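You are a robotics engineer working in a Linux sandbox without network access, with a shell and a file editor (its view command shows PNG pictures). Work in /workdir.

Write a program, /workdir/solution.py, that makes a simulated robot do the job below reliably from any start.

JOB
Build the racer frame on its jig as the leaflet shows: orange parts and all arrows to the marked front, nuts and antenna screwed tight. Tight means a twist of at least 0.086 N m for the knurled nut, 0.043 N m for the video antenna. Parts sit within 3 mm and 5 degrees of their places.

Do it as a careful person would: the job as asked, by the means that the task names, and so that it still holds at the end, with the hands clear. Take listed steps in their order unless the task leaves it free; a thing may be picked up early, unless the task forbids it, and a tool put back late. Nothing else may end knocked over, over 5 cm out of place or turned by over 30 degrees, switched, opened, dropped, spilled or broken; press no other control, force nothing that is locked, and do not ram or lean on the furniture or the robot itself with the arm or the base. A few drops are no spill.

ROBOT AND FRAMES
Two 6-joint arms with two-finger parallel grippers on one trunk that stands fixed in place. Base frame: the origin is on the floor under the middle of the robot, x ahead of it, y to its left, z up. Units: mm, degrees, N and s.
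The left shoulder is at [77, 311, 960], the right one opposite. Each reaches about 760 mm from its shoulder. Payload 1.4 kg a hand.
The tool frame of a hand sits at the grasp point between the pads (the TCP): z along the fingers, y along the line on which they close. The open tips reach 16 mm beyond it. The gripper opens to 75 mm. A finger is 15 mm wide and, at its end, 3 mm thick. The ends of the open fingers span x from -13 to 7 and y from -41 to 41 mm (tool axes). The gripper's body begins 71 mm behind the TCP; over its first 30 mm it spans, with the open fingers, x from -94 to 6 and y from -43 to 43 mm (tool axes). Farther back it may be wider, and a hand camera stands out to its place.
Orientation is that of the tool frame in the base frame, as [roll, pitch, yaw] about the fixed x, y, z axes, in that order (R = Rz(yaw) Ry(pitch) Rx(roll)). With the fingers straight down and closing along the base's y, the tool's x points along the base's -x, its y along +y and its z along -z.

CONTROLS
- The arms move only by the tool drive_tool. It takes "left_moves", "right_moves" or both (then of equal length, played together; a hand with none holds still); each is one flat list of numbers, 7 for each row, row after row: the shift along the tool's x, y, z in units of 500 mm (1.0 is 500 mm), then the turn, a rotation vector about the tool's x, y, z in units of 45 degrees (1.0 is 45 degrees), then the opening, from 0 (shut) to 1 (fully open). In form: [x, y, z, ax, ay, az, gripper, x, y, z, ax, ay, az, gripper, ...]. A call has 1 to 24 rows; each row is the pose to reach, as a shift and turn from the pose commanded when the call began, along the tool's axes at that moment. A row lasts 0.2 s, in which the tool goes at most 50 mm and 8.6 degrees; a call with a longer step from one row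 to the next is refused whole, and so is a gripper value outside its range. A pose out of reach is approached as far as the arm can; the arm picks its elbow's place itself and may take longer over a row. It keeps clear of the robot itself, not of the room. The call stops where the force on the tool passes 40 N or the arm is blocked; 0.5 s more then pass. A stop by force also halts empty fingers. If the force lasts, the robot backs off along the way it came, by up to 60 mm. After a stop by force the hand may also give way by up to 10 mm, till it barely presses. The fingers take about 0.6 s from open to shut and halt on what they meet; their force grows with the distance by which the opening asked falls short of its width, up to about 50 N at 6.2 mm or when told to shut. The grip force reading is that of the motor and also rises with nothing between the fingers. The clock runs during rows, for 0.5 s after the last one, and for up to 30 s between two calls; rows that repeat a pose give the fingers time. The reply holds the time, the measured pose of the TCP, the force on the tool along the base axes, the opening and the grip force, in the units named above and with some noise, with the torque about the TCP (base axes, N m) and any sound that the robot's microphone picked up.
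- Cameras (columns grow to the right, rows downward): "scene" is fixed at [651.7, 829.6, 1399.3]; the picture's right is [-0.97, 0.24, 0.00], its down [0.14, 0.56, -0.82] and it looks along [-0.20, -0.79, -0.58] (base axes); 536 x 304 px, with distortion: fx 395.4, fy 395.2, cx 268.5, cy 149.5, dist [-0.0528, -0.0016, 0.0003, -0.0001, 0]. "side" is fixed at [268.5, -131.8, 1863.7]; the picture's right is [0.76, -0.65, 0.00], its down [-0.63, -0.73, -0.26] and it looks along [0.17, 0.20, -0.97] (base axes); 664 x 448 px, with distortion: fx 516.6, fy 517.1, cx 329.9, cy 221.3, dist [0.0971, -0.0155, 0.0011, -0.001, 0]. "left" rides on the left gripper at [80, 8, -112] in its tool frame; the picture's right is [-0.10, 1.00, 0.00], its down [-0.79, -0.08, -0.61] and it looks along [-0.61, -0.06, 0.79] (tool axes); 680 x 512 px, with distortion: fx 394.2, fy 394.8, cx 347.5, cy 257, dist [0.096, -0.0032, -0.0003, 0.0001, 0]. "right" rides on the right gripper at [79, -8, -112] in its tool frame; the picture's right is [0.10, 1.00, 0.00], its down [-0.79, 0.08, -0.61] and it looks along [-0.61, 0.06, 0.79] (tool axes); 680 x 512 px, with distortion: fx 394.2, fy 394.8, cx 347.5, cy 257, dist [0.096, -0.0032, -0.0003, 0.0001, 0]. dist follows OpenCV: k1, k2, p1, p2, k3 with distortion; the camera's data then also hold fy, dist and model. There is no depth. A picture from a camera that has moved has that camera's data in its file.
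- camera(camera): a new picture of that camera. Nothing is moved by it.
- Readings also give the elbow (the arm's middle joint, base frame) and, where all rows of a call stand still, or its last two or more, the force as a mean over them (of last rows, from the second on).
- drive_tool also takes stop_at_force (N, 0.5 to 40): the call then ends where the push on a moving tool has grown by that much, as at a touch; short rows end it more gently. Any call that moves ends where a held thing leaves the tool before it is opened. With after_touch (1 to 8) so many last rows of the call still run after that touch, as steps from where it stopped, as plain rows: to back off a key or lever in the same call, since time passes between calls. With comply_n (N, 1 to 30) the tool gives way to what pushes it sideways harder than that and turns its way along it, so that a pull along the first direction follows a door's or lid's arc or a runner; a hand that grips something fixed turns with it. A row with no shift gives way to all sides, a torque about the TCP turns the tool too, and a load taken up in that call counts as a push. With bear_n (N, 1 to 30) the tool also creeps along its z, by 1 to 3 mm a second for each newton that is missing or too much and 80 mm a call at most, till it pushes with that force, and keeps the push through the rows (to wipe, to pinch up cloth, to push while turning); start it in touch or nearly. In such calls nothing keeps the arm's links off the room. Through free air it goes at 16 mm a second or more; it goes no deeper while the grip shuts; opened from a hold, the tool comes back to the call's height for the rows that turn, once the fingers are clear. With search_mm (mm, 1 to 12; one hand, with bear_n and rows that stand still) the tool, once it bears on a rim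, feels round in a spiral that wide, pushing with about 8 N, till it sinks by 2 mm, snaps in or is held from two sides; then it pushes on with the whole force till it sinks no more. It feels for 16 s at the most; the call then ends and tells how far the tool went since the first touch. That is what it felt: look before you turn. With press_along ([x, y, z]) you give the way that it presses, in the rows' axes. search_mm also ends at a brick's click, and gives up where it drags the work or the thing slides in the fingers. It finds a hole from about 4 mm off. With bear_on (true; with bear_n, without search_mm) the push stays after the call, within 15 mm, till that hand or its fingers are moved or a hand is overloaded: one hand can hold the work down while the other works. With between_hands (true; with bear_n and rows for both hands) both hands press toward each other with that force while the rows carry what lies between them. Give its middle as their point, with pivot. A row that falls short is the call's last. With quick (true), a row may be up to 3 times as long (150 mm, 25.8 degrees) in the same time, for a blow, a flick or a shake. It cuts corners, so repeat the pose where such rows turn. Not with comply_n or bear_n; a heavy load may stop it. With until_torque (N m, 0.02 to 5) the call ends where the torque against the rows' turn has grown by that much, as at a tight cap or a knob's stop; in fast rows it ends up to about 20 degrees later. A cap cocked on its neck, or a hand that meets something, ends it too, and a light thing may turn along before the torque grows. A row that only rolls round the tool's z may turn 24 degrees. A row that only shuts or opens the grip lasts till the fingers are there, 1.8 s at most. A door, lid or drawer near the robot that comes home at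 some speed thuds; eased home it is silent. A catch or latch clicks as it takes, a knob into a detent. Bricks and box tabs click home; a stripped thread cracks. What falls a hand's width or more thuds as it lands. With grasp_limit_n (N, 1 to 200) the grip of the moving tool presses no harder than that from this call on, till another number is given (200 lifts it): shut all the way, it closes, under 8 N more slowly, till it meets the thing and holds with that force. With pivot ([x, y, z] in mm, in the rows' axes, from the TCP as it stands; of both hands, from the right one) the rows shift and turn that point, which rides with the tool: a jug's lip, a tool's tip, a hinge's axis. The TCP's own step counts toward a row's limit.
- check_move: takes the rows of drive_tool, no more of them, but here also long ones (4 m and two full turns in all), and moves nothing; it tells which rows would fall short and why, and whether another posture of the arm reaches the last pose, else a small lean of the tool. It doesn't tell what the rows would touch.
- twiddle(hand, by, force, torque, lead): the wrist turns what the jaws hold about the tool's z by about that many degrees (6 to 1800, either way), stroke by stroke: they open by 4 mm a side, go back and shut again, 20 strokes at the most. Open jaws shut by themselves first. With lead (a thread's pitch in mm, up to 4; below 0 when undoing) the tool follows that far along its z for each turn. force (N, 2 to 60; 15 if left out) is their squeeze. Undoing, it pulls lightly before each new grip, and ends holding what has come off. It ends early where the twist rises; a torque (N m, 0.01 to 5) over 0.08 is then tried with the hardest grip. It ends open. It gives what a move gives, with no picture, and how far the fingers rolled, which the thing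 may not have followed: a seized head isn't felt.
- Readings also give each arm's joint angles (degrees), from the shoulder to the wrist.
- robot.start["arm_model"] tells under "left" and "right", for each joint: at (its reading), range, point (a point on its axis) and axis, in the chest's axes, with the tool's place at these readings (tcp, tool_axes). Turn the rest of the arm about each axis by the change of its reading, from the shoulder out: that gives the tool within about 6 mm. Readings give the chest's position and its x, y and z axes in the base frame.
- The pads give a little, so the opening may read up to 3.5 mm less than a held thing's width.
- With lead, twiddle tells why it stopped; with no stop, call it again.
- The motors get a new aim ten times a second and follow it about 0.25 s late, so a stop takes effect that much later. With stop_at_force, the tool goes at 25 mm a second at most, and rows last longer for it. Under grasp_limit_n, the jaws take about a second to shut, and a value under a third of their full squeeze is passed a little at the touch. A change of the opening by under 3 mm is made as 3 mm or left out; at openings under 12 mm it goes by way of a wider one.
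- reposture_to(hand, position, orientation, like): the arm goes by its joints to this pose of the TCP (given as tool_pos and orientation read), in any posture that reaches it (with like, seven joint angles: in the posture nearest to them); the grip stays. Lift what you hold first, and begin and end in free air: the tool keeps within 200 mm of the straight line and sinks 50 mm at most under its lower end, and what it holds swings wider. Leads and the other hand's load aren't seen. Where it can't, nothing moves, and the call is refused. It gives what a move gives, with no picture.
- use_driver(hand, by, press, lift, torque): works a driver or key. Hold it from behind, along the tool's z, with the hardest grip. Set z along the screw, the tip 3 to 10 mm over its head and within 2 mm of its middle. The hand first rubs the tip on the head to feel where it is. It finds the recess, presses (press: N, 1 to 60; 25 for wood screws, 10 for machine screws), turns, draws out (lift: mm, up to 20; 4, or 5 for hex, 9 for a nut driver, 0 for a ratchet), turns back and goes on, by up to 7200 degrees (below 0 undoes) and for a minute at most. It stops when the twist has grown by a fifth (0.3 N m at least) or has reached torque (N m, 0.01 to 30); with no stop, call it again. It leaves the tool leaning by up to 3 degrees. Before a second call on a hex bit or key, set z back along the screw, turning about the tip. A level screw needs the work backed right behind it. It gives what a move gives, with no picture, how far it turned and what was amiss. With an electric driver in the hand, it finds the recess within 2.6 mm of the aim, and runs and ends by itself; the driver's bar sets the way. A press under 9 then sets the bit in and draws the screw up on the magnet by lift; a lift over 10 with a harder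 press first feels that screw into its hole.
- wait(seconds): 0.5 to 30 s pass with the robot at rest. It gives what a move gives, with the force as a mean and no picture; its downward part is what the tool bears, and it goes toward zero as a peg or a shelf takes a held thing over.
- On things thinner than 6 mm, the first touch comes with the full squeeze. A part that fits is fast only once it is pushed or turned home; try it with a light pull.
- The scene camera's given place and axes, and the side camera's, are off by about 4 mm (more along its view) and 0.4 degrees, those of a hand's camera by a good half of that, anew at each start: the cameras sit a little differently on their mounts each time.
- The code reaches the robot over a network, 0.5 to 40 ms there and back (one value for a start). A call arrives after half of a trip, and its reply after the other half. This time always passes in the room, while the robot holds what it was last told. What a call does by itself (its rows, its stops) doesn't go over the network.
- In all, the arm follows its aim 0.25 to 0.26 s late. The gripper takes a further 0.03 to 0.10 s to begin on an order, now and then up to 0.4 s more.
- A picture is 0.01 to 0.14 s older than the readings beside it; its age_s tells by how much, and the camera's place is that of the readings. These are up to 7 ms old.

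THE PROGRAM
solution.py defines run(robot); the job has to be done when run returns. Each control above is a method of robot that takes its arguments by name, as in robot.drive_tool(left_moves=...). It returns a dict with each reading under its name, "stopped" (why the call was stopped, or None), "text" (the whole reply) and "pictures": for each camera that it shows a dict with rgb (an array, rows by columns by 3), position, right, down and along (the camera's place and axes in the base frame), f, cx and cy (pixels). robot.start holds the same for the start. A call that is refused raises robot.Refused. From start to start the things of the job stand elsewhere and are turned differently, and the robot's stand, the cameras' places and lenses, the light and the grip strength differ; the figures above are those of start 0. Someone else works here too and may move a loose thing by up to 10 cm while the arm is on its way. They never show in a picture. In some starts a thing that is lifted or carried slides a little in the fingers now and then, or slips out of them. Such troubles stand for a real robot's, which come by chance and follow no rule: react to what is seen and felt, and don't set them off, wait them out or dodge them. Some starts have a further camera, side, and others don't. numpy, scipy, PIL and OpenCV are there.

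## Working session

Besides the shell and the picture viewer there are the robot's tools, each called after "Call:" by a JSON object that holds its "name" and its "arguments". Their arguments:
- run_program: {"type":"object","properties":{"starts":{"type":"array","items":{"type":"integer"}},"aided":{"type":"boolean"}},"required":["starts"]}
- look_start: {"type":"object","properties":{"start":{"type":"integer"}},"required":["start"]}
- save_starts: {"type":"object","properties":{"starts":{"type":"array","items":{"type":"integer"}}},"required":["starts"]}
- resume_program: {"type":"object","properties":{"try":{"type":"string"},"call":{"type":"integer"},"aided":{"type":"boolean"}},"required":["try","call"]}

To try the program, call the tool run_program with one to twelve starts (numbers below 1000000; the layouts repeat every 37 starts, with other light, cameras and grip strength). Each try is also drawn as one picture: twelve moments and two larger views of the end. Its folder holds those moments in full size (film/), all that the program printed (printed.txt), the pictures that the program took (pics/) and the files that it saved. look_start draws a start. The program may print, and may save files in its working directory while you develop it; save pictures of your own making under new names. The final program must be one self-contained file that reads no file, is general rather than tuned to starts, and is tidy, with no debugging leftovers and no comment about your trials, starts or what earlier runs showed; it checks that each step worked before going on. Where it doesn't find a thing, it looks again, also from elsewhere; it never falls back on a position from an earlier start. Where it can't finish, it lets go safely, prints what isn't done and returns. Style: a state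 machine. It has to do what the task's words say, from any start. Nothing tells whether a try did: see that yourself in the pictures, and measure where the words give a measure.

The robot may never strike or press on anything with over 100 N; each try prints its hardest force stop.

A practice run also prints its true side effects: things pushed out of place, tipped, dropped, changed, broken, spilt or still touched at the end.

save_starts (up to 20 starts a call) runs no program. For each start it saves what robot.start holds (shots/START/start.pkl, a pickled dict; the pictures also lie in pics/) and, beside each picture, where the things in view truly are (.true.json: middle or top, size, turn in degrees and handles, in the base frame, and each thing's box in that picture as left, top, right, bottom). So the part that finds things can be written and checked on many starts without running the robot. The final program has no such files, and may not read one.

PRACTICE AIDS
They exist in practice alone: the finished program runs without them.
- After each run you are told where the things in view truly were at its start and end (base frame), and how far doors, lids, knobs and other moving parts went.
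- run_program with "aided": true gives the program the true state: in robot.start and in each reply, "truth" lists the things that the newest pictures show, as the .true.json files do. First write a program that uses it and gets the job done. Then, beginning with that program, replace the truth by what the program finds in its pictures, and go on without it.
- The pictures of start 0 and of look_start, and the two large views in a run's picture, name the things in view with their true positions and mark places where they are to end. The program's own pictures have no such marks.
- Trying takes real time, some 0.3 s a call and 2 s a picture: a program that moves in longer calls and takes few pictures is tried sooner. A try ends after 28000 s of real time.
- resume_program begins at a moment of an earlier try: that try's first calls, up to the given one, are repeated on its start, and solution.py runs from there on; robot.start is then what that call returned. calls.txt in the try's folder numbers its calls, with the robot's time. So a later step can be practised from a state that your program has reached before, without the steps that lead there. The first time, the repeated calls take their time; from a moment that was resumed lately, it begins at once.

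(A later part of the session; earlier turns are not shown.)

```bash
cd /workdir && wc -l src/*.py && cat src/40_arm.py && cat dev/x_glide.py
```

```text
   334 src/10_geom.py
   197 src/20_models.py
   315 src/30_vision.py
   344 src/40_arm.py
   113 src/50_kinds.py
   353 src/60_world.py
   338 src/70_plan.py
   359 src/75_skills.py
   177 src/80_job.py
  2530 total


# ---------------------------------------------------------------- the arms

UPPER, FORE, ELBOW_BEND, WRIST, SHOULDER_OUT = 264.0, 252.2, 13.77 * DEG, 74.0, 20.0
TCP_FROM_WRIST = np.array([44.0, 0.0, 166.3])
DOWN = np.diag([-1.0, 1.0, -1.0])
LOWEST = np.array([-140, -88, 30, -88, -88, -118]) * DEG
HIGHEST = np.array([140, 118, 175, 88, 88, 118]) * DEG
OPEN = 75.0
SLAB_FRONT, SLAB_TOP, SLAB_BOTTOM, PEDESTAL = 100.0, -110.0, -160.0, 45.0
HAND_BALLS = np.array([(-44, 0, -175, 48), (-44, 0, -130, 48), (30, 0, -122, 28), (76, 0, -120, 30)], float)


def hand_pose(point, yaw, tilt):
    """The tool at a point: its fingers lean forward by tilt, and forward is at yaw."""
    return pose(point) @ turn(y=-tilt, z=yaw) @ pose(R=DOWN)


def forward(q):
    """Tool pose in the shoulder's frame, its Jacobian (tool frame) and the joints' loads."""
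    swing = turn(z=q[0] / DEG)[:3, :3]
    out, across = swing[:, 0], swing[:, 1]
    pitch = q[1] + q[2] + q[3] - math.pi
    shoulder = SHOULDER_OUT * out
    elbow = shoulder + UPPER * (math.sin(q[1]) * out + math.cos(q[1]) * UP)
    fore = q[1] + q[2] - ELBOW_BEND
    wrist = elbow + FORE * (math.sin(fore) * out + math.cos(fore) * UP)
    link = swing @ rotation([0, pitch, 0])
    centre = wrist - WRIST * link[:, 2]
    R = link @ rotation([q[4], 0, 0]) @ rotation([0, 0, q[5]]) @ DOWN
    tcp = centre + R @ TCP_FROM_WRIST
    points = np.array([0 * UP, shoulder, elbow, wrist, centre, centre])
    axes = np.array([UP, across, across, across, link[:, 0], -R[:, 2]])
    J = np.vstack([R.T @ np.cross(axes, tcp - points).T, R.T @ axes.T])
    masses = np.array([0, 1.2, 1.0, 0.4, 0.4, 0.7])
    middles = np.array([shoulder, (shoulder + elbow) / 2, (elbow + wrist) / 2, (wrist + centre) / 2,
                        centre, tcp + R @ [-40, 0, -90]])
    levers = np.cumsum((masses[:, None] * middles)[::-1], 0)[::-1] - np.cumsum(masses[::-1])[::-1, None] * points
    return pose(tcp, R), J, (np.cross(levers, -0.00981 * UP) * axes).sum(1)


def backward(T, least_bend=0.0):
    """Joint angles for tool poses in the shoulder's frame, and the degrees left to any limit."""
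    R = T[..., :3, :3] @ DOWN
    centre = T[..., :3, 3] - T[..., :3, :3] @ TCP_FROM_WRIST
    swing = np.arctan2(centre[..., 1], centre[..., 0])
    c, s = np.cos(swing)[..., None], np.sin(swing)[..., None]
    out, across = c * R[..., 0, :] + s * R[..., 1, :], c * R[..., 1, :] - s * R[..., 0, :]
    pitch = np.arctan2(out[..., 2], R[..., 2, 2])
    u = np.hypot(centre[..., 0], centre[..., 1]) + WRIST * np.sin(pitch) - SHOULDER_OUT
    z = centre[..., 2] + WRIST * np.cos(pitch)
    cosine = (u * u + z * z - UPPER ** 2 - FORE ** 2) / (2 * UPPER * FORE)
    bend = np.arccos(np.clip(cosine, -1, math.cos(least_bend)))
    upper = np.arctan2(u, z) - np.arctan2(FORE * np.sin(bend), UPPER + FORE * np.cos(bend))
    elbow = bend + ELBOW_BEND
    q = np.stack([swing, upper, elbow, pitch + math.pi - upper - elbow,
                  -np.arcsin(np.clip(across[..., 2], -1, 1)), np.arctan2(across[..., 0], across[..., 1])], -1)
    room = np.minimum(q - LOWEST, HIGHEST - q).min(-1) / DEG
    return q, room - 100 * np.maximum(cosine - 1, 0)


def body_gap(T):
    """For tool poses in the shoulder's frame, the hand's gap to the slab and the pedestal under the arm."""
    x, y, z = np.moveaxis(T[..., :3, :3] @ HAND_BALLS[:, :3].T + T[..., :3, 3:], -2, 0)
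    slab = np.hypot(np.maximum(x - SLAB_FRONT, 0), np.maximum(np.maximum(z - SLAB_TOP, SLAB_BOTTOM - z), 0))
    return (np.minimum(slab, np.hypot(x, y) - PEDESTAL) - HAND_BALLS[:, 3]).min(-1)


def tool_reading(reply, hand):
    return pose(reply[hand + "_tool_pos"]) @ turn(*reply[hand + "_orientation"])


def between(A, B, mm, degrees):
    """Poses from A (left out) to B, in steps of at most that length and turn."""
    count = max(1, math.ceil(max(norm(B[:3, 3] - A[:3, 3]) / mm, angle_between(A, B) / degrees)))
    return [blend(A, B, (i + 1) / count) for i in range(count)]


def hand_distance(points, opening):
    """Rough signed distance of points (tool frame) from the hand with its camera."""
    x, y, z = points[..., 0], np.abs(points[..., 1]), points[..., 2]

    def box(*sides):
        sides = np.array(sides)
        return np.sqrt((np.maximum(sides, 0) ** 2).sum(0)) + np.minimum(sides.max(0), 0)

    back = np.interp(z, (-71, -55, -40, -20, 0, 16), (-94, -72, -50, -31, -16, -4))
    outer = np.interp(z, (-71, -45, -28, -8, 4, 16), (28, 21.5, 14, 7.2, 4.9, 3)) + opening / 2
    inner = np.interp(z, (-62, -8, 4), (3, 1, 0)) + opening / 2
    finger = box(np.maximum(x - 6.5, 0.78 * (back - x)), np.maximum(inner - y, 0.95 * (y - outer)),
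                 np.maximum(z - 16, -71 - z))
    body = box(np.abs(x + 42) - 53, y - max(46, opening / 2 + 28), np.abs(z + 84) - 22)
    wrist = box(np.abs(x + 50) - 48, y - 48, np.abs(z + 190) - 85)
    camera = box(np.abs(x - 45) - 50, y - 22, np.abs(z + 120) - 20)
    return np.minimum(np.minimum(finger, body), np.minimum(wrist, camera))


def hand_corners(opening):
    """The points of the hand that can come nearest to a flat top (tool frame)."""
    tip, body = opening / 2 + 3, max(46, opening / 2 + 28)
    side = [(6.5, tip, 16), (-4, tip, 16), (-95, body, -62), (11, body, -62), (95, 22, -100), (95, 22, -140)]
    return np.array(side + [(x, -y, z) for x, y, z in side])


class Trouble(Exception):
    """A step that did not work out."""


class Estimate:
    """Something whose errors have their block in the one covariance that all estimates share."""

    SIZE = 6

    def join(self, shared, first):
        self.shared, self.at = shared, slice(first, first + self.SIZE)

    @property
    def cov(self):
        return self.shared[self.at, self.at].copy()

    def loosen(self, cov):
        self.shared[self.at, self.at] += cov

    def forget(self, kept):
        """Keeps only a share of what is known about each error."""
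        self.shared[self.at] *= np.reshape(kept, (-1, 1))
        self.shared[:, self.at] *= kept


class Arm(Estimate):
    """One arm. Its readings are off; the pictures teach by how much.

    The errors are: joint offsets, joint flex under load, the shoulder's pose, the hand's
    pose, and a rest that holds only near the pose of the last picture.
    """

    SIZE = 30
    REST = spread(0.6, 0.15)

    def __init__(self, robot, hand, board):
        start = robot.start
        self.robot, self.hand = robot, hand
        points = start["arm_model"][hand]["point"]
        chest = pose(start["chest position"], np.array(start["chest axes"]).T)
        self.shoulder = chest @ shift(points[0][0], points[0][1], points[1][2])
        self.stand = inv(board) @ self.shoulder
        self.rig = self.mount = inv(tool_reading(start, hand)) @ View(start["pictures"][hand]).given
        self.mount_cov = spread(2.8, 0.25)
        self.fingers = [finger_shape(1), finger_shape(-1)]
        self.errors = np.zeros(self.SIZE)
        self.take(start)
        self.aim = self.pictured = self.read
        self.trim = np.zeros(6)
        self.grip = min(1.0, self.opening / OPEN)
        self.held = self.other = None
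        self.stop = ""

    def join(self, shared, first):
        super().join(shared, first)
        self.loosen(block_diag(np.eye(6) * (2.2 * DEG) ** 2, np.eye(6) * (0.5 * DEG) ** 2,
                               carry(spread(8, 0.6), inv(self.stand)), spread(0.4, 0.25), self.REST))

    def correct(self, step):
        self.errors = self.errors + step

    def age(self):
        """Lets the rest fade by the way gone since the last picture."""
        way = norm(self.read[:3, 3] - self.pictured[:3, 3]) + 3 * angle_between(self.read, self.pictured)
        fade = np.r_[np.ones(24), np.full(6, math.exp(-(way + min(4 * way, 6) + 1) / 200))]
        self.errors, self.pictured = self.errors * fade, self.read
        self.forget(fade)
        self.loosen(block_diag(np.zeros((24, 24)), (1 - fade[-1] ** 2) * self.REST))

    def take(self, reply):
        self.read = inv(self.shoulder) @ tool_reading(reply, self.hand)
        self.opening = reply[self.hand + "_gripper_width"]
        self.squeeze = reply[self.hand + "_gripper_force"]  #D
        self.force = np.array(reply[self.hand + "_force"])
        self.torque = np.array(reply[self.hand + "_torque"])

    def call(self, control, **arguments):
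        try:
            reply = getattr(self.robot, control)(**arguments)
        except self.robot.Refused as refusal:
            raise Trouble(f"a move was refused: {refusal}") from refusal
        if self.hand + "_tool_pos" in reply:
            for arm in (self, self.other):
                arm.take(reply)
        return reply

    def _ends(self):
        e = self.errors
        return self.stand @ untwist(e[12:18]), untwist(e[18:24] + e[24:])

    def model(self, read):
        """The true pose for a reading, and how it changes with the errors."""
        q = backward(read)[0]
        load = forward(q + self.errors[:6])[2]
        T, J, _ = forward(q + self.errors[:6] + self.errors[6:12] * load)
        stand, hand = self._ends()
        return stand @ T @ hand, np.hstack([J, J * load, adjoint(inv(T)), np.eye(6), np.eye(6)])

    def true(self, read):
        return self.model(read)[0]

    @property
    def tool(self):
        return self.true(self.read)

    def joints(self, tools):
        """Joint readings for true poses (flex left out), and the degrees left to any limit or the robot's body."""
        stand, hand = self._ends()
        local = inv(stand) @ tools @ inv(hand)
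        q, room = backward(local)
        q = q - self.errors[:6] - self.errors[6:12] * [0, 6, 4, 0.5, 0, 0]
        room = np.where(room < -12, room, np.minimum(q - LOWEST, HIGHEST - q).min(-1) / DEG)
        return q, np.minimum(room, (body_gap(local) - 18) / 2.5)

    def reading(self, tool):
        stand, hand = self._ends()
        q = backward(inv(stand) @ tool @ inv(hand))[0]
        read = forward(q - self.errors[:6] - self.errors[6:12] * forward(q)[2])[0]
        return forward(backward(read, LOWEST[2] - ELBOW_BEND - DEG)[0])[0]

    def balls(self, tools, opening):
        """For each true pose, the balls (middle, radius) that hold the arm; the last four hold the fingers."""
        stand, hand = self._ends()
        q = backward(inv(stand) @ tools @ inv(hand))[0][:, :, None]
        out = np.hstack([np.cos(q[:, 0]), np.sin(q[:, 0]), 0 * q[:, 0]])
        fore = q[:, 1] + q[:, 2] - ELBOW_BEND
        upper, lower = (mm * (np.sin(a) * out + np.cos(a) * UP) for mm, a in ((UPPER, q[:, 1]), (FORE, fore)))
        links = [SHOULDER_OUT * out + u * upper + v * lower
                 for u, v in ((0.5, 0), (0.75, 0), (1, 0), (1, 0.25), (1, 0.5), (1, 0.75), (1, 1))]
        half = opening / 2
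        pairs = [(-68, 14 + half / 2, -84, 38), (-16, 14 + half / 2, -84, 38), (-28, half + 9, -45, 30), (-9, half + 3, -6, 21)]
        own = np.vstack([HAND_BALLS, [(x, side * y, z, r) for x, y, z, r in pairs for side in (1, -1)]])
        middles = np.concatenate([apply(stand, np.stack(links, 1)),
                                  own[:, :3] @ tools[:, :3, :3].transpose(0, 2, 1) + tools[:, None, :3, 3]], 1)
        return np.dstack([middles, middles[..., 0] * 0 + np.r_[[50] * len(links), own[:, 3]]])

    def spacing(self, tools, opening, others=None):
        """For each true pose, the gap to the other arm as it stands, or in some poses."""
        return self.gaps(tools, opening, others)[0].min((1, 2))

    def gaps(self, tools, opening, others=None):
        """The gaps and the ways from each ball of the other arm to each of this one."""
        other = self.other
        theirs = other.balls(other.tool[None] if others is None else others, other.opening + 6).reshape(-1, 4)
        ours = self.balls(np.array(tools), opening)[:, :, None]
        ways = ours[..., :3] - theirs[:, :3]
        return np.linalg.norm(ways, axis=-1) - ours[..., 3] - theirs[:, 3], ways

    def finger_bodies(self, tool, opening=None):
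        half = (opening or self.opening) / 2
        return [(shape, tool @ shift(y=side * half)) for shape, side in zip(self.fingers, (1, -1))]

    def picture(self):
        view = View(self.call("camera", camera=self.hand)["pictures"][self.hand])
        if self.mount_cov is not None:
            self.calibrate(view)
        return view

    def calibrate(self, view):
        """Finds where the camera sits on the hand, from the fingers' edges."""
        jaws = Shape()
        for shape, T in self.finger_bodies(np.eye(4)):
            jaws.add(shape, T)
        guess = Guess(jaws, inv(self.rig), carry(self.mount_cov, self.rig))
        view.sight(guess, [])
        fit = view.locate(guess, [], 2500, 3)
        note('mount', self.hand, fit.share, twist(inv(self.rig) @ inv(fit.T)))  #D
        if fit.share > 0.55:
            self.mount = inv(fit.T)
            self.mount_cov = None if fit.share > 0.75 else self.mount_cov

    def rows(self, aims):
        """The numbers that drive_tool and check_move take for some poses (as read)."""
        steps = [twist(inv(self.aim) @ aim) for aim in aims]
        return {self.hand + "_moves": [float(v) for step in steps for v in (*step[:3] / 500, *step[3:] / DEG / 45, self.grip)]}

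    def drive(self, aims, grip=None, **options):
        """Plays poses (as read) row by row. Tells whether the arm got through unstopped."""
        self.grip = self.grip if grip is None else float(np.clip(grip / OPEN, 0, 1))
        for first in range(0, len(aims), 24):
            part = aims[first:first + 24]
            reply = self.call("drive_tool", **self.rows(part), **options)
            trace(self, part)  #D
            self.aim = part[-1]
            self.stop = reply["stopped"] or ""
            if self.stop or "out of reach" in reply["text"] or norm(self.read[:3, 3] - self.aim[:3, 3]) > 40:
                note('stopped', self.hand, reply["stopped"], twist(inv(self.aim) @ self.read))  #D
                self.aim, self.trim = self.read, np.zeros(6)
                return False
        return True

    def meets_other(self, tools, others=()):
        """Whether the robot would hold back this arm on a way, or then the other on a way of its own."""
        ours = [self.reading(T) for T in thin(np.array(tools), 14)]
        theirs = [self.other.reading(T) for T in others]
        try:
            reply = self.robot.check_move(**self.rows(ours + ours[-1:] * len(theirs)),
                                          **self.other.rows([self.other.aim] * len(ours) + theirs))
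        except self.robot.Refused:
            return True
        return "other arm" in reply["text"]

    def move(self, tools, grip=None, mm=40, degrees=7.5, wait=0, hold=0, **options):
        """Goes through true poses, with the trim that makes up for the joints' drag."""
        aims = [self.aim] * wait
        for tool in tools:
            aim = self.reading(pose(tool[:3, 3] + self.trim[:3], rotation(self.trim[3:]) @ tool[:3, :3]))
            aims += between(aims[-1] if aims else self.aim, aim, mm, degrees)
        return self.drive(aims + aims[-1:] * hold, grip, **options)

    def miss(self, tool):
        """The shift and turn (world axes) that are left to a true pose."""
        now = self.tool
        return np.concatenate([tool[:3, 3] - now[:3, 3], rotvec(tool[:3, :3] @ now[:3, :3].T)])

    def retrim(self, gain=0.7):
        """Takes a share of the hand's present lag behind its aim into the trim."""
        most = np.array([8, 8, 16, 3 * DEG, 3 * DEG, 3 * DEG])
        self.trim = np.clip(self.trim + gain * (self.miss(self.true(self.aim)) - self.trim), -most, most)

    def off(self, tool, points):
        """How far the worst of some points of the tool is off sideways, and their mean height."""
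        off = apply(self.tool, points) - apply(tool, points)
        note('  off', off.mean(0), -self.miss(tool)[3:] / DEG, 'worst', np.linalg.norm(off[:, :2], axis=1).max(), 'trim', self.trim * [1, 1, 1, 57, 57, 57], 'F', self.force)  #D
        return np.linalg.norm(off[:, :2], axis=1).max(), off[:, 2].mean()

    def settle(self, tool, across=1.0, along=1.0, tries=6, points=np.zeros((1, 3)), grip=None):
        """Nudges the tool till some points of it are that near their places, across and along z."""
        for _ in range(tries):
            if not self.move([tool], grip, mm=6, degrees=2, hold=1):
                raise Trouble("the hand ran into something")
            sideways, height = self.off(tool, points)
            if sideways < across and abs(height) < along:
                return True
            self.retrim(np.array([0.7, 0.7, 0.7 * (abs(height) > along / 2), 0.6, 0.6, 0.6]))
        return False

    def jaws(self, opening, rows=3, **options):
        self.drive([self.aim] * rows, opening, **options)
def run(robot):
    import pickle,os
    st=robot.start;s=int(os.getcwd().split('start')[1]);rng=np.random.default_rng(s);H=('left','right')
    C=pose(st['chest position'],np.array(st['chest axes']).T);S={h:C@shift(60,300 if h=='left' else -300,0) for h in H}
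    aim={h:inv(S[h])@tool_reading(st,h) for h in H};read=dict(aim);LOG=[]
    def drive(ways):
        k={}
        for h in H:
            rows=[]
            for T in ways[h]:
                d=twist(inv(aim[h])@T);rows+=list(d[:3]/500)+list(d[3:]/DEG/45)+[0.3]
            k[h+'_moves']=[float(v) for v in rows]
        r=robot.drive_tool(**k)
        for h in H: aim[h]=ways[h][-1];read[h]=inv(S[h])@tool_reading(r,h)
    def ramp(goal,n,hold=0): drive({h:[blend(aim[h],goal[h],(i+1)/n) for i in range(n)]+[goal[h]]*hold for h in H})
    def lag(h): return np.r_[aim[h][:3,3]-read[h][:3,3],rotvec(aim[h][:3,:3]@read[h][:3,:3].T)]
    def plus(T,t): return pose(T[:3,3]+t[:3],rotation(t[3:])@T[:3,:3])
    for dist,tilt in ((420,10),(500,22),(570,33),(630,42)):
        T0={h:hand_pose((dist,0,-110),rng.uniform(-40,40),tilt) for h in H}
        ramp(T0,20);trim={h:np.zeros(6) for h in H}
        for rep in range(2):
          for mode in 'ABCDEF':
            ramp({h:pose(np.r_[rng.uniform(-3,3,2),13])@plus(T0[h],trim[h]) for h in H},2,1);rec={h:[] for h in H};tgt=dict(T0)
            def log():
                for h in H: rec[h].append(np.r_[read[h][:3,3]-tgt[h][:3,3],rotvec(read[h][:3,:3]@tgt[h][:3,:3].T)/DEG,(backward(read[h])[0]-backward(aim[h])[0])/DEG])
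            def retrim(g):
                for h in H: trim[h]=trim[h]+g*(lag(h)-trim[h])
            at=lambda z:{h:shift(z=z)@plus(tgt[h],trim[h]) for h in H}
            if mode in 'AE':
                for i in range(4):
                    good={h:i and norm(rec[h][-1][:2])<.6 and abs(rec[h][-1][2]-3.5)<1.5 for h in H}
                    for h in H:
                        if i and not good[h]: trim[h]=trim[h]+np.array([.7,.7,.5,.6,.6,.6])*(lag(h)-trim[h])
                    ramp(at(3.5),1 if i else 2,1);log()
                if mode=='A': retrim(np.array([.6,.6,1,.3,.3,.3]));ramp(at(-3),1)
                else:
                    goal={}
                    for h in H:
                        q=backward(aim[h])[0];J=forward(q)[1];P=aim[h][:3,:3]@J[:3];d=np.linalg.solve(P[[0,2]][:,[1,3]],[-rec[h][-1][0],-3-rec[h][-1][2]])
                        q[1]+=d[0]+.2*DEG;q[3]+=d[1];goal[h]=forward(q)[0]
                    ramp(goal,1)
                log()
            else:
                zs,n,g={'B':((8,4.5,2,-3),3,1),'C':((9,6,3.5,1.5,-2.5),2,.7),'D':((8,4.5,2,-3),1,.7),'F':((8,4.5,2,-3),5,.8)}[mode]
                for i,z in enumerate(zs):
                    if i: retrim(np.array([g,g,g,.5*g,.5*g,.5*g]))
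                    if i==1: tgt={h:pose(np.r_[rng.normal(0,.5,2),0])@tgt[h] for h in H}
                    ramp(at(z),n);log()
            for h in H: LOG.append((mode,dist,h,np.array(rec[h])))
            pickle.dump(LOG,open('glide.pkl','wb'))
```

```bash
cd /workdir && cat src/75_skills.py
```

```text
# ---------------------------------------------------------------- skills

SQUEEZE = 25
PITCH = 0.7
BRISK = dict(mm=100, degrees=24.5, quick=True)


def fly(arm, path, grip=None):
    """Brings a hand along a way through free air."""
    if not arm.move(path, grip, hold=1):
        raise Trouble("the hand was stopped on its way")
    arm.off(path[-1], np.zeros((1, 3)))  #D
    arm.retrim(0.25)


def step_aside(world, arm):
    """Draws a hand in free air straight back from the other arm, if that is near."""
    gaps, ways = arm.gaps([arm.tool], arm.opening)
    if gaps.min() < ARMS_APART:
        away = unit((np.exp(-gaps / 8)[..., None] * unit(ways)).sum((0, 1, 2)))
        goal = within_reach(arm, pose(30 * away) @ arm.tool)
        if goal is not None and min(hand_clearance(T, arm.opening, world.obstacles())[0] for T in (arm.tool, goal)) > 12:
            arm.move(straight(arm.tool, goal))


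def park(world, arm):
    rest = hand_pose(apply(arm.stand, (200, 167 if arm.hand == "left" else -167, 15)), 0, 0)
    if norm(arm.tool[:3, 3] - rest[:3, 3]) > 70:
        step_aside(world, arm)
        fly(arm, route(world, arm, rest))


def travel(world, arm, goal, grip=None):
    """Brings a hand to a pose, after sending the other one away if that is near its way."""
    path = route(world, arm, goal, False)
    way = path + [raised(goal, -40)]
    apart = arm.spacing(way, max(arm.opening, grip or 0)).min()
    if apart < ARMS_APART or apart < 2 * ARMS_APART and arm.meets_other(way):
        park(world, arm.other)
    fly(arm, path, grip)


def watch(world, arm, work, points):
    """Posts the idle arm where it sees some points while this one works in some poses."""
    idle = arm.other
    for post in lookouts(world, idle, work, points)[:12]:
        there = norm(post[:3, 3] - idle.tool[:3, 3]) < 1 and angle_between(post, idle.tool) < 1
        path = [post] if there else route(world, idle, post)
        nearer = pose(10 * unit((post[:3, 3] - work[0][:3, 3]) * [1, 1, 0]))
        note('  watch way', idle.spacing(path, OPEN).min())  #D
        if not idle.meets_other(path, [nearer @ T for T in work]):
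            if not there:
                fly(idle, path, OPEN)
            return
    park(world, idle)
    raise Trouble("the other hand finds no place to watch from")


def rise(arm, mm, grip=None):
    """Goes straight up, or as nearly so as the arm reaches."""
    start = arm.tool
    path = [within_reach(arm, T) for T in straight(start, raised(start, mm), 14)]
    return arm.move([T for T in path if T is not None] or [start], grip)


def moved(kind, A, B):
    """The farthest that any point of a thing lies apart in two poses."""
    points = kind.cloud[::9] if kind.twin else kind.cloud[::9] * [0, 0, 1]
    return np.linalg.norm(apply(A, points) - apply(B, points), axis=1).max()


def reach_for(world, thing, move):
    """Brings the open fingers round a thing. Tells whether it still lay where it was planned for."""
    arm, planned = move.arm, thing.T
    grasp = inv(planned) @ move.tool
    hover = within_reach(arm, raised(move.tool, 40))
    travel(world, arm, hover, move.opening)
    for height in (40, 14, 0):
        if height < 40:
            arm.settle(raised(thing.T @ grasp, height), 1.0 if height == 0 else 2, 0.8 if height == 0 else 3)
        world.look(arm, wanted=thing)
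        if not thing.lying or moved(thing.kind, thing.T, planned) > (3 if height else 5):
            rise(arm, 40 - height)
            return False
    sideways, height = arm.off(thing.T @ grasp, np.zeros((1, 3)))
    if sideways > 1.3 or abs(height) > 1.1:
        arm.settle(thing.T @ grasp, 1.0, 0.8)
    return True


def grip(world, arm, thing, width):
    """Shuts the fingers on a thing and lifts it a little."""
    arm.jaws(0, 5, grasp_limit_n=SQUEEZE)
    note('gripped', thing.kind.name, arm.opening, 'for', width)  #D
    if not width - 5 < arm.opening < width + 2.5:
        arm.jaws(width + 10)
        raise Trouble(f"the {thing.kind.name} is not rightly between the fingers")
    cloud = apply(inv(world.frame.T) @ thing.T, thing.kind.cloud)
    among_pins = cloud[np.abs(cloud[:, :2]).max(1) < OUTER + 4, 2]
    T = inv(arm.tool) @ thing.T
    thing.set(T, carry(spread(1.0, 1.5), pose(thing.kind.middle)) + carry(spread(0, np.array([0, 3, 0])), inv(T) @ shift(z=12)))
    thing.holder, thing.width, thing.goal, arm.held = arm, width, None, thing
    rise(arm, max(25, OUTER_TIP + 8 - among_pins.min(initial=OUTER_TIP)))
    world.look(arm)
    check_hold(arm)


def slipped(arm):
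    return arm.held is not None and arm.opening < arm.held.width - 6


def check_hold(arm):
    if slipped(arm):
        raise Trouble(f"the {arm.held.kind.name} has slipped out")


def let_go(world, arm, opening, T=None):
    """Opens the fingers; the thing is then taken to lie at T, or where it is."""
    thing = arm.held
    T = thing.place if T is None else T
    thing.set(T, doubt_about(T, thing.kind.middle, [1, 1, 1], [1, 1, 1.5]))
    thing.holder = arm.held = None
    arm.jaws(opening)


def set_down(world, thing, move):
    arm, place = move.arm, move.place
    travel(world, arm, raised(place @ inv(thing.T), 20))
    check_hold(arm)
    world.look(arm)
    low = apply(inv(place @ inv(thing.T)), apply(place, thing.kind.middle) * [1, 1, 0])[None]
    arm.settle(raised(place @ inv(thing.T), 6), 2, 2, 3, low)
    arm.settle(raised(place @ inv(thing.T), 0.3), 2, 0.9, 3, low)
    let_go(world, arm, move.detail, place)
    rise(arm, 40)
    world.look(arm, wanted=thing)


class Fitting:
    """Brings a held thing down over its pins, watched by both hands' cameras.

    The frame lies loose in its jig and tips at a light push on one pin. So the holes are
    lined up in free air, dipped only a little, and go deeper once the pictures show them on.
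    """

    def __init__(self, world, thing, seat):
        self.world, self.thing, self.seat, self.arm = world, thing, seat, thing.holder
        self.rest = world.frame.T
        self.tips, self.levels = pin_tips(thing, seat)
        self.seen = False

    def tool_at(self, height):
        return raised(self.rest @ self.seat, height) @ inv(self.thing.T)

    def holes(self):
        return apply(self.thing.T, self.thing.kind.holes)

    def gauge(self, level):
        """For the holes that meet their pins at a level: the worst miss, and the depth on them."""
        d = (apply(inv(self.world.frame.T) @ self.thing.place, self.thing.kind.holes) - self.tips)[np.abs(self.levels - level) < 1]
        note('  gauge', level, d.mean(0), 'worst', np.linalg.norm(d[:, :2], axis=1).max(), 'frame', twist(inv(self.rest) @ self.world.frame.T) * [1, 1, 1, 57, 57, 57], self.seen)  #D
        return np.linalg.norm(d[:, :2], axis=1).max(), -d[:, 2].mean()

    def look(self, touched):
        world = self.world
        if touched:
            world.disturb(1.5)
        fits = world.look(self.arm, self.arm.other)
        check_hold(self.arm)
        self.seen = world.frame in fits and fits[world.frame].share > SEEN_WELL
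        if self.seen and self.gauge(self.levels.max())[1] < -1:
            self.rest = world.frame.T

    def approach(self):
        world, arm, first = self.world, self.arm, self.levels.max()
        travel(world, arm, self.tool_at(first + 12))
        check_hold(arm)
        part = apply(raised(self.rest @ self.seat, first), thin(self.thing.kind.cloud, 40))
        pins = apply(self.rest, np.vstack([self.tips - down * UP for down in np.linspace(0, 12, 24 // len(self.tips))]))
        watch(world, arm, [self.tool_at(h) for h in (first, 0, first + 30)], np.vstack([part, pins]))
        self.look(False)

    def line_up(self, level, touched):
        for _ in range(4):
            self.arm.settle(self.tool_at(level + 3.5), 0.6, 1.5, 5, self.holes())
            self.look(touched)
            miss, depth = self.gauge(level)
            if miss < 0.75 and self.seen:
                break
            touched = depth > -1

    def dip(self, level):
        """Dips the holes onto their pins. Tells whether they went on."""
        for _ in range(3):
            self.arm.retrim(np.array([0.6, 0.6, 1, 0.3, 0.3, 0.3]))
            self.lower(level - 3)
            self.look(True)
            miss, depth = self.gauge(level)
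            if self.seen and depth > 1.4 and miss < 1.4:
                return True
            if miss > 1.1 or angle_between(self.rest, self.world.frame.T) > 2:
                break
        note('not engaged')  #D
        return False

    def lower(self, height):
        if not self.arm.move([self.tool_at(height)], mm=8, degrees=2):
            raise Trouble(f"the {self.thing.kind.name} ran into something")
        return self.arm.off(self.tool_at(height), self.holes())

    def enter(self, level):
        for attempt in range(6):
            self.line_up(level, attempt > 0 or level < self.levels.max() - 1)
            if self.dip(level):
                return
            self.lower(level + 7)
        raise Trouble(f"the {self.thing.kind.name} does not go onto its pins")

    def slide(self, start, end):
        for height in np.linspace(start, end, 2 + int(abs(start - end) / 9))[1:]:
            self.arm.retrim(np.array([0.5, 0.5, 0.3, 0.3, 0.3, 0.3]))
            self.lower(height)
        self.look(True)
        self.gauge(self.levels.min())

    def run(self, release):
        self.approach()
        first, last = self.levels.max(), self.levels.min()
        self.enter(first)
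        if last < first - 1:
            self.enter(last)
        self.slide(last - 3, release)


def start_thread(world, arm, axis):
    """Gives the held thing its first turn, so that it has caught its thread when it is let go."""
    park(world, arm.other)
    grasp = inv(axis) @ arm.tool
    runs = sweeps(arm, axis, grasp, arm.held.width + 5, world.obstacles())
    end = min((run[-1] for run in runs if run[0] >= -10 > run[-1]), default=0)
    note('first turn', end)  #D
    arm.move([axis @ shift(z=PITCH * end * t / 360) @ turn(z=end * t) @ grasp for t in eased(abs(end), 12)], **BRISK)


class Screwing:
    """Turns a nut or the antenna down its thread, stroke by stroke.

    The far threads are out of an upright hand's reach, so the fingers may lean, and a stroke
    swings the whole hand about the thread's axis. The squeeze bounds the twist: the pads
    slip before a thread is harmed.
    """

    def __init__(self, world, thing):
        self.world, self.thing, self.thread = world, thing, thing.kind.thread
        self.width = thing.kind.widths[0]
        self.opening = self.width + 9
        self.arm, self.grasp, self.first, self.last = best_sweep(world, thing, self.opening)
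        self.contact = apply(inv(self.grasp), thing.kind.touches[:1])
        self.axis = pose((world.frame.T @ thing.goal)[:3, 3])
        note('NOTE sweep', self.arm.hand, tdesc(self.tool_at(self.first)), self.first, self.last)  #D

    def height(self):
        """How far the thing stands over its seat."""
        return (inv(self.world.frame.T @ self.thing.goal) @ self.thing.T)[2, 3]

    def tool_at(self, yaw, lift=0.0):
        return self.axis @ shift(z=max(0, self.height()) + lift) @ turn(z=yaw) @ self.grasp

    def arc(self, start, end, step, lift=0.0):
        return [self.tool_at(start + (end - start) * t, lift) for t in eased(abs(end - start), step)]

    def look(self):
        world = self.world
        world.disturb(0.4)
        fits = world.look(self.arm, wanted=self.thing)
        if lean(world.frame.T) < 1:
            self.axis = pose((world.frame.T @ self.thing.goal)[:3, 3])
        note('  height', self.height(), twist(inv(self.axis) @ self.thing.T) * [1, 1, 1, 57, 57, 57], 'frame', twist(world.frame.T) * [1, 1, 1, 57, 57, 57], getattr(fits.get(self.thing), 'share', 0), true_turn(self.thing, world))  #D

    def approach(self):
        world, arm, kind = self.world, self.arm, self.thing.kind
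        lift = kind.cloud[:, 2].max() - kind.touches[0][2] + self.thread.depth + 8
        way = [self.tool_at(yaw, lift) for yaw in np.linspace(self.last, self.first, 9)]
        if arm.spacing(way, self.opening).min() < 2 * ARMS_APART:
            park(world, arm.other)
        travel(world, arm, way[0], self.opening)
        self.look()
        arm.move(self.arc(self.last, self.first, 20, lift), **BRISK)
        self.look()
        arm.retrim()
        arm.settle(self.tool_at(self.first), 1.5, 1.2, 4, self.contact)

    def swing_back(self, start):
        """Opens the fingers and brings them round to where a stroke begins."""
        arm = self.arm
        if not arm.move(self.arc(start, self.first, 22), self.opening, wait=1, **BRISK):
            raise Trouble("the hand ran into something")
        sideways, height = arm.off(self.tool_at(self.first), self.contact)
        arm.retrim(0.5)
        if sideways > 2.5 or abs(height) > 2.2:
            arm.settle(self.tool_at(self.first), 1.5, 1.5, 3, self.contact)

    def check_grip(self):
        note('  stroke open', self.arm.opening, self.arm.squeeze, 'T', self.arm.torque, 'F', self.arm.force, self.arm.stop)  #D
        if abs(self.arm.opening - self.width + 1) > 4 or "left the tool" in self.arm.stop:
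            raise Trouble(f"the fingers lost the {self.thing.kind.name}")

    def spin(self):
        """One stroke with a light squeeze."""
        arm, thing = self.arm, self.thing
        if not arm.move(self.arc(self.first, self.last, 20), self.width - 1.6, wait=1, grasp_limit_n=200, **BRISK):
            raise Trouble(f"the {thing.kind.name} does not turn")
        arm.off(self.tool_at(self.last), self.contact)  #D
        self.check_grip()
        thing.T = thing.T @ shift(z=-np.clip(self.height(), 0, PITCH * (self.first - self.last) / 380))
        thing.loosen(spread(np.array([0, 0, 0.2]), np.array([0, 0, 12])))
        self.swing_back(self.last)

    def run_down(self):
        """Spins the thing till it stands on its seat or sinks no more."""
        stalls = 0
        while self.height() > 0.15 and stalls < 2:
            before = self.height()
            strokes = math.ceil(np.clip(before / PITCH * 380, 200, 500) / (self.first - self.last))
            for _ in range(strokes):
                self.spin()
            self.look()
            stalls += before - self.height() < 0.2

    def tighten(self):
        """One slow stroke with a hard squeeze. Tells whether the twist rose to the thread's torque."""
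        arm, trim = self.arm, self.arm.trim
        end = max(self.last, self.first - 100)
        way = [self.tool_at(yaw) for yaw in np.linspace(self.first, end, 21)[1:]]
        arm.move(way, 0, degrees=8, wait=2, grasp_limit_n=self.thread.squeeze, until_torque=self.thread.torque)
        self.check_grip()
        firm, arm.trim = "torque" in arm.stop, trim
        self.thing.loosen(spread(np.array([0, 0, 0.15]), np.array([0, 0, 12])))
        yaw = self.first + wrap(heading(arm.tool @ inv(self.tool_at(self.first))))
        self.swing_back(yaw)
        self.look()  #D
        note('NOTE tighten', firm, 'after', self.first - yaw, true_turn(self.thing, self.world))  #D
        return firm

    def run(self):
        self.approach()
        self.run_down()
        stops = 0
        for _ in range(5):
            stops = stops + 1 if self.tighten() else 0
            if stops == 2:
                break
        self.look()
        rise(self.arm, 30)
        note('NOTE screwed', stops, self.height())  #D
        if self.height() > 1.5:
            raise Trouble(f"the {self.thing.kind.name} is not tight on its seat")
```

```bash
cd /workdir && cat src/80_job.py
```

```text
# ---------------------------------------------------------------- the job

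def seat_of_motor(x, y):
    return shift(80 * x, 80 * y, 20) @ turn(z=math.degrees(math.atan2(y, x)))


STEPS = ([("blue", seat_of_motor(1, y)) for y in (-1, 1)] + [("orange", seat_of_motor(-1, y)) for y in (-1, 1)]
         + [("clamp", shift(z=25)), ("speed", shift(z=27)), ("flight", shift(z=35)),
            ("tail", shift(OUTER, 0, 20)), ("cage", shift(-OUTER, 0, 20)), ("top", shift(z=51))]
         + [("nut", shift(x * OUTER, y * OUTER, 53)) for x in (1, -1) for y in (1, -1)]
         + [("antenna", shift(OUTER + STUD[0], 0, 51.6))])
SURVEY = [(1, 0, 0), (1, 0, -250), (1, -160, -270), (0, 0, 0), (0, -50, 230), (0, -140, 60)]
SEARCH = np.array(list(itertools.product((-140, 10), range(-330, 331, 132))), float)


class Builder:
    """The job as a state machine: each state does one thing and returns the next state."""

    PATIENCE = 90

    def __init__(self, robot):
        self.world = World(robot)
        self.steps = list(STEPS)
        self.thing = self.move = None
        self.lookups, self.shun = [], []
        self.effort = 0

    def run(self, state):
        while state:
            checkpoint(self, state)  #D
            try:
                self.effort += 1
                state = state()
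            except Trouble as trouble:
                note('TROUBLE', trouble)  #D
                self.effort += 5
                state = self.recover
            if state and self.effort > self.PATIENCE:
                state = self.give_up

    def view(self, arm, x, y, distance=300, wanted=None):
        """Looks at a point of the board. Gives the fits."""
        tool = viewpoint(arm, (x, y, 0), distance)
        if tool is None:
            return {}
        travel(self.world, arm, tool, None if arm.held else OPEN)
        return self.world.look(arm, wanted=wanted)

    def survey(self):
        for side, x, y in SURVEY:
            self.view(self.world.arms[side], x, y)
        return self.choose

    def choose(self):
        """Plans the next carry."""
        if not self.steps:
            return self.finish
        world, (key, seat) = self.world, self.steps[0]
        if self.thing and self.thing.goal is not None:
            return self.check
        free = [t for t in world.things if t.kind is world.kinds[key] and t.goal is None]
        known = [t for t in free if t.holder] or [t for t in free if t is self.thing and t.lying] or [t for t in free if t.lying]
        if not known:
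            self.thing = self.thing or free[0]
            return self.search
        self.lookups = []
        known.sort(key=lambda thing: norm(thing.place[:2, 3] - seat[:2, 3]))
        for self.thing in known:
            self.move = plan(world, self.thing, world.frame.T @ seat, self.shun)
            if self.move:
                break
        else:
            raise Trouble(f"there is no way to bring the {self.thing.kind.name} to its place")
        tell_plan(self)  #D
        if self.thing.lying:
            return self.fetch
        return self.mount if self.move.station.seat else self.put_down

    def search(self):
        """Looks for the thing where it was last, then ever farther from there."""
        if not self.lookups:
            last = np.array([-80, -200]) if self.thing.last is None else self.thing.last[:2]
            spots = SEARCH + RNG.uniform(-25, 25, SEARCH.shape)
            self.lookups = [last] + sorted(spots, key=lambda spot: norm(spot - last))
        x, y = self.lookups.pop(0)
        arm = min(self.world.arms, key=lambda a: abs(a.stand[1, 3] - y) + RNG.uniform(0, 150))
        self.view(arm, x, y, RNG.uniform(230, 290), self.thing)
        return self.choose

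    def fetch(self):
        self.shun.append(self.move.tool)
        if reach_for(self.world, self.thing, self.move):
            grip(self.world, self.move.arm, self.thing, self.thing.kind.widths[self.move.grasp])
        self.shun.pop()
        return self.choose

    def put_down(self):
        set_down(self.world, self.thing, self.move)
        return self.choose

    def mount(self):
        world, thing, arm, release = self.world, self.thing, self.move.arm, self.move.detail
        seat = inv(world.frame.T) @ self.move.place
        Fitting(world, thing, seat).run(release)
        if thing.kind.thread:
            start_thread(world, arm, world.frame.T @ seat)
        let_go(world, arm, thing.width + 5, world.frame.T @ raised(seat, release if thing.kind.thread else 0))
        thing.goal = seat
        rise(arm, entry_height(thing, seat)[0] + 10)
        return self.check

    def check(self):
        """Sees whether the thing sits on its pins; if not, it is fetched anew from where it is."""
        world, thing = self.world, self.thing
        world.disturb(1.0)
        near = [arm for arm in world.arms if norm(arm.tool[:2, 3]) < 330]
        fits = world.look(*near, wanted=thing)
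        for arm in world.arms:
            if thing not in fits or fits[thing].share < SEEN_WELL - 0.1:
                fits = self.view(arm, *thing.goal[:2, 3], 220, thing)
        note('SEATED', thing.kind.name, twist(inv(world.frame.T @ thing.goal) @ thing.T) * [1, 1, 1, 57, 57, 57], 'frame', twist(world.frame.T) * [1, 1, 1, 57, 57, 57], getattr(fits.get(thing), 'share', 0))  #D
        if thing not in fits or fits[thing].share < SEEN_WELL - 0.1:
            thing.lose()
            raise Trouble(f"the {thing.kind.name} is not seen on the frame")
        off = apply(inv(world.frame.T) @ thing.T, thing.kind.holes) - apply(thing.goal, thing.kind.holes)
        allowed = 1.5 + (thing.kind.thread.length if thing.kind.thread else 0)
        if np.linalg.norm(off[:, :2], axis=1).max() > 2.2 or off[:, 2].max() > allowed:
            thing.goal = None
            raise Trouble(f"the {thing.kind.name} does not sit on its pins")
        return self.screw if thing.kind.thread else self.advance

    def screw(self):
        Screwing(self.world, self.thing).run()
        return self.advance

    def advance(self):
        self.steps.pop(0)
        self.thing, self.shun, self.effort = None, [], 0
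        return self.choose

    def recover(self):
        """Frees the hands from the work after a mishap."""
        world = self.world
        for arm in world.arms:
            if slipped(arm):
                arm.held.lose()
            if not arm.held and arm.grip * OPEN < arm.opening + 1 < 25:
                arm.jaws(arm.opening + 9)
            if arm.tool[2, 3] < 130:
                rise(arm, 40)
            step_aside(world, arm)
        world.disturb(1.0)
        world.look(*[arm for arm in world.arms if arm.tool[2, 3] < 200], wanted=self.thing)
        return self.choose

    def give_up(self):
        """Puts down what is held and tells what is left."""
        world = self.world
        for arm in world.arms:
            with contextlib.suppress(Trouble):
                move = plan(world, arm.held, None) if arm.held else None
                if move:
                    set_down(world, arm.held, move)
        print("Not done:", ", ".join(world.kinds[key].name for key, _ in self.steps))
        return self.finish()

    def finish(self):
        for arm in self.world.arms:
            with contextlib.suppress(Trouble):
                park(self.world, arm)


def run(robot):
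    builder = Builder(robot)
    builder.run(builder.survey)
```

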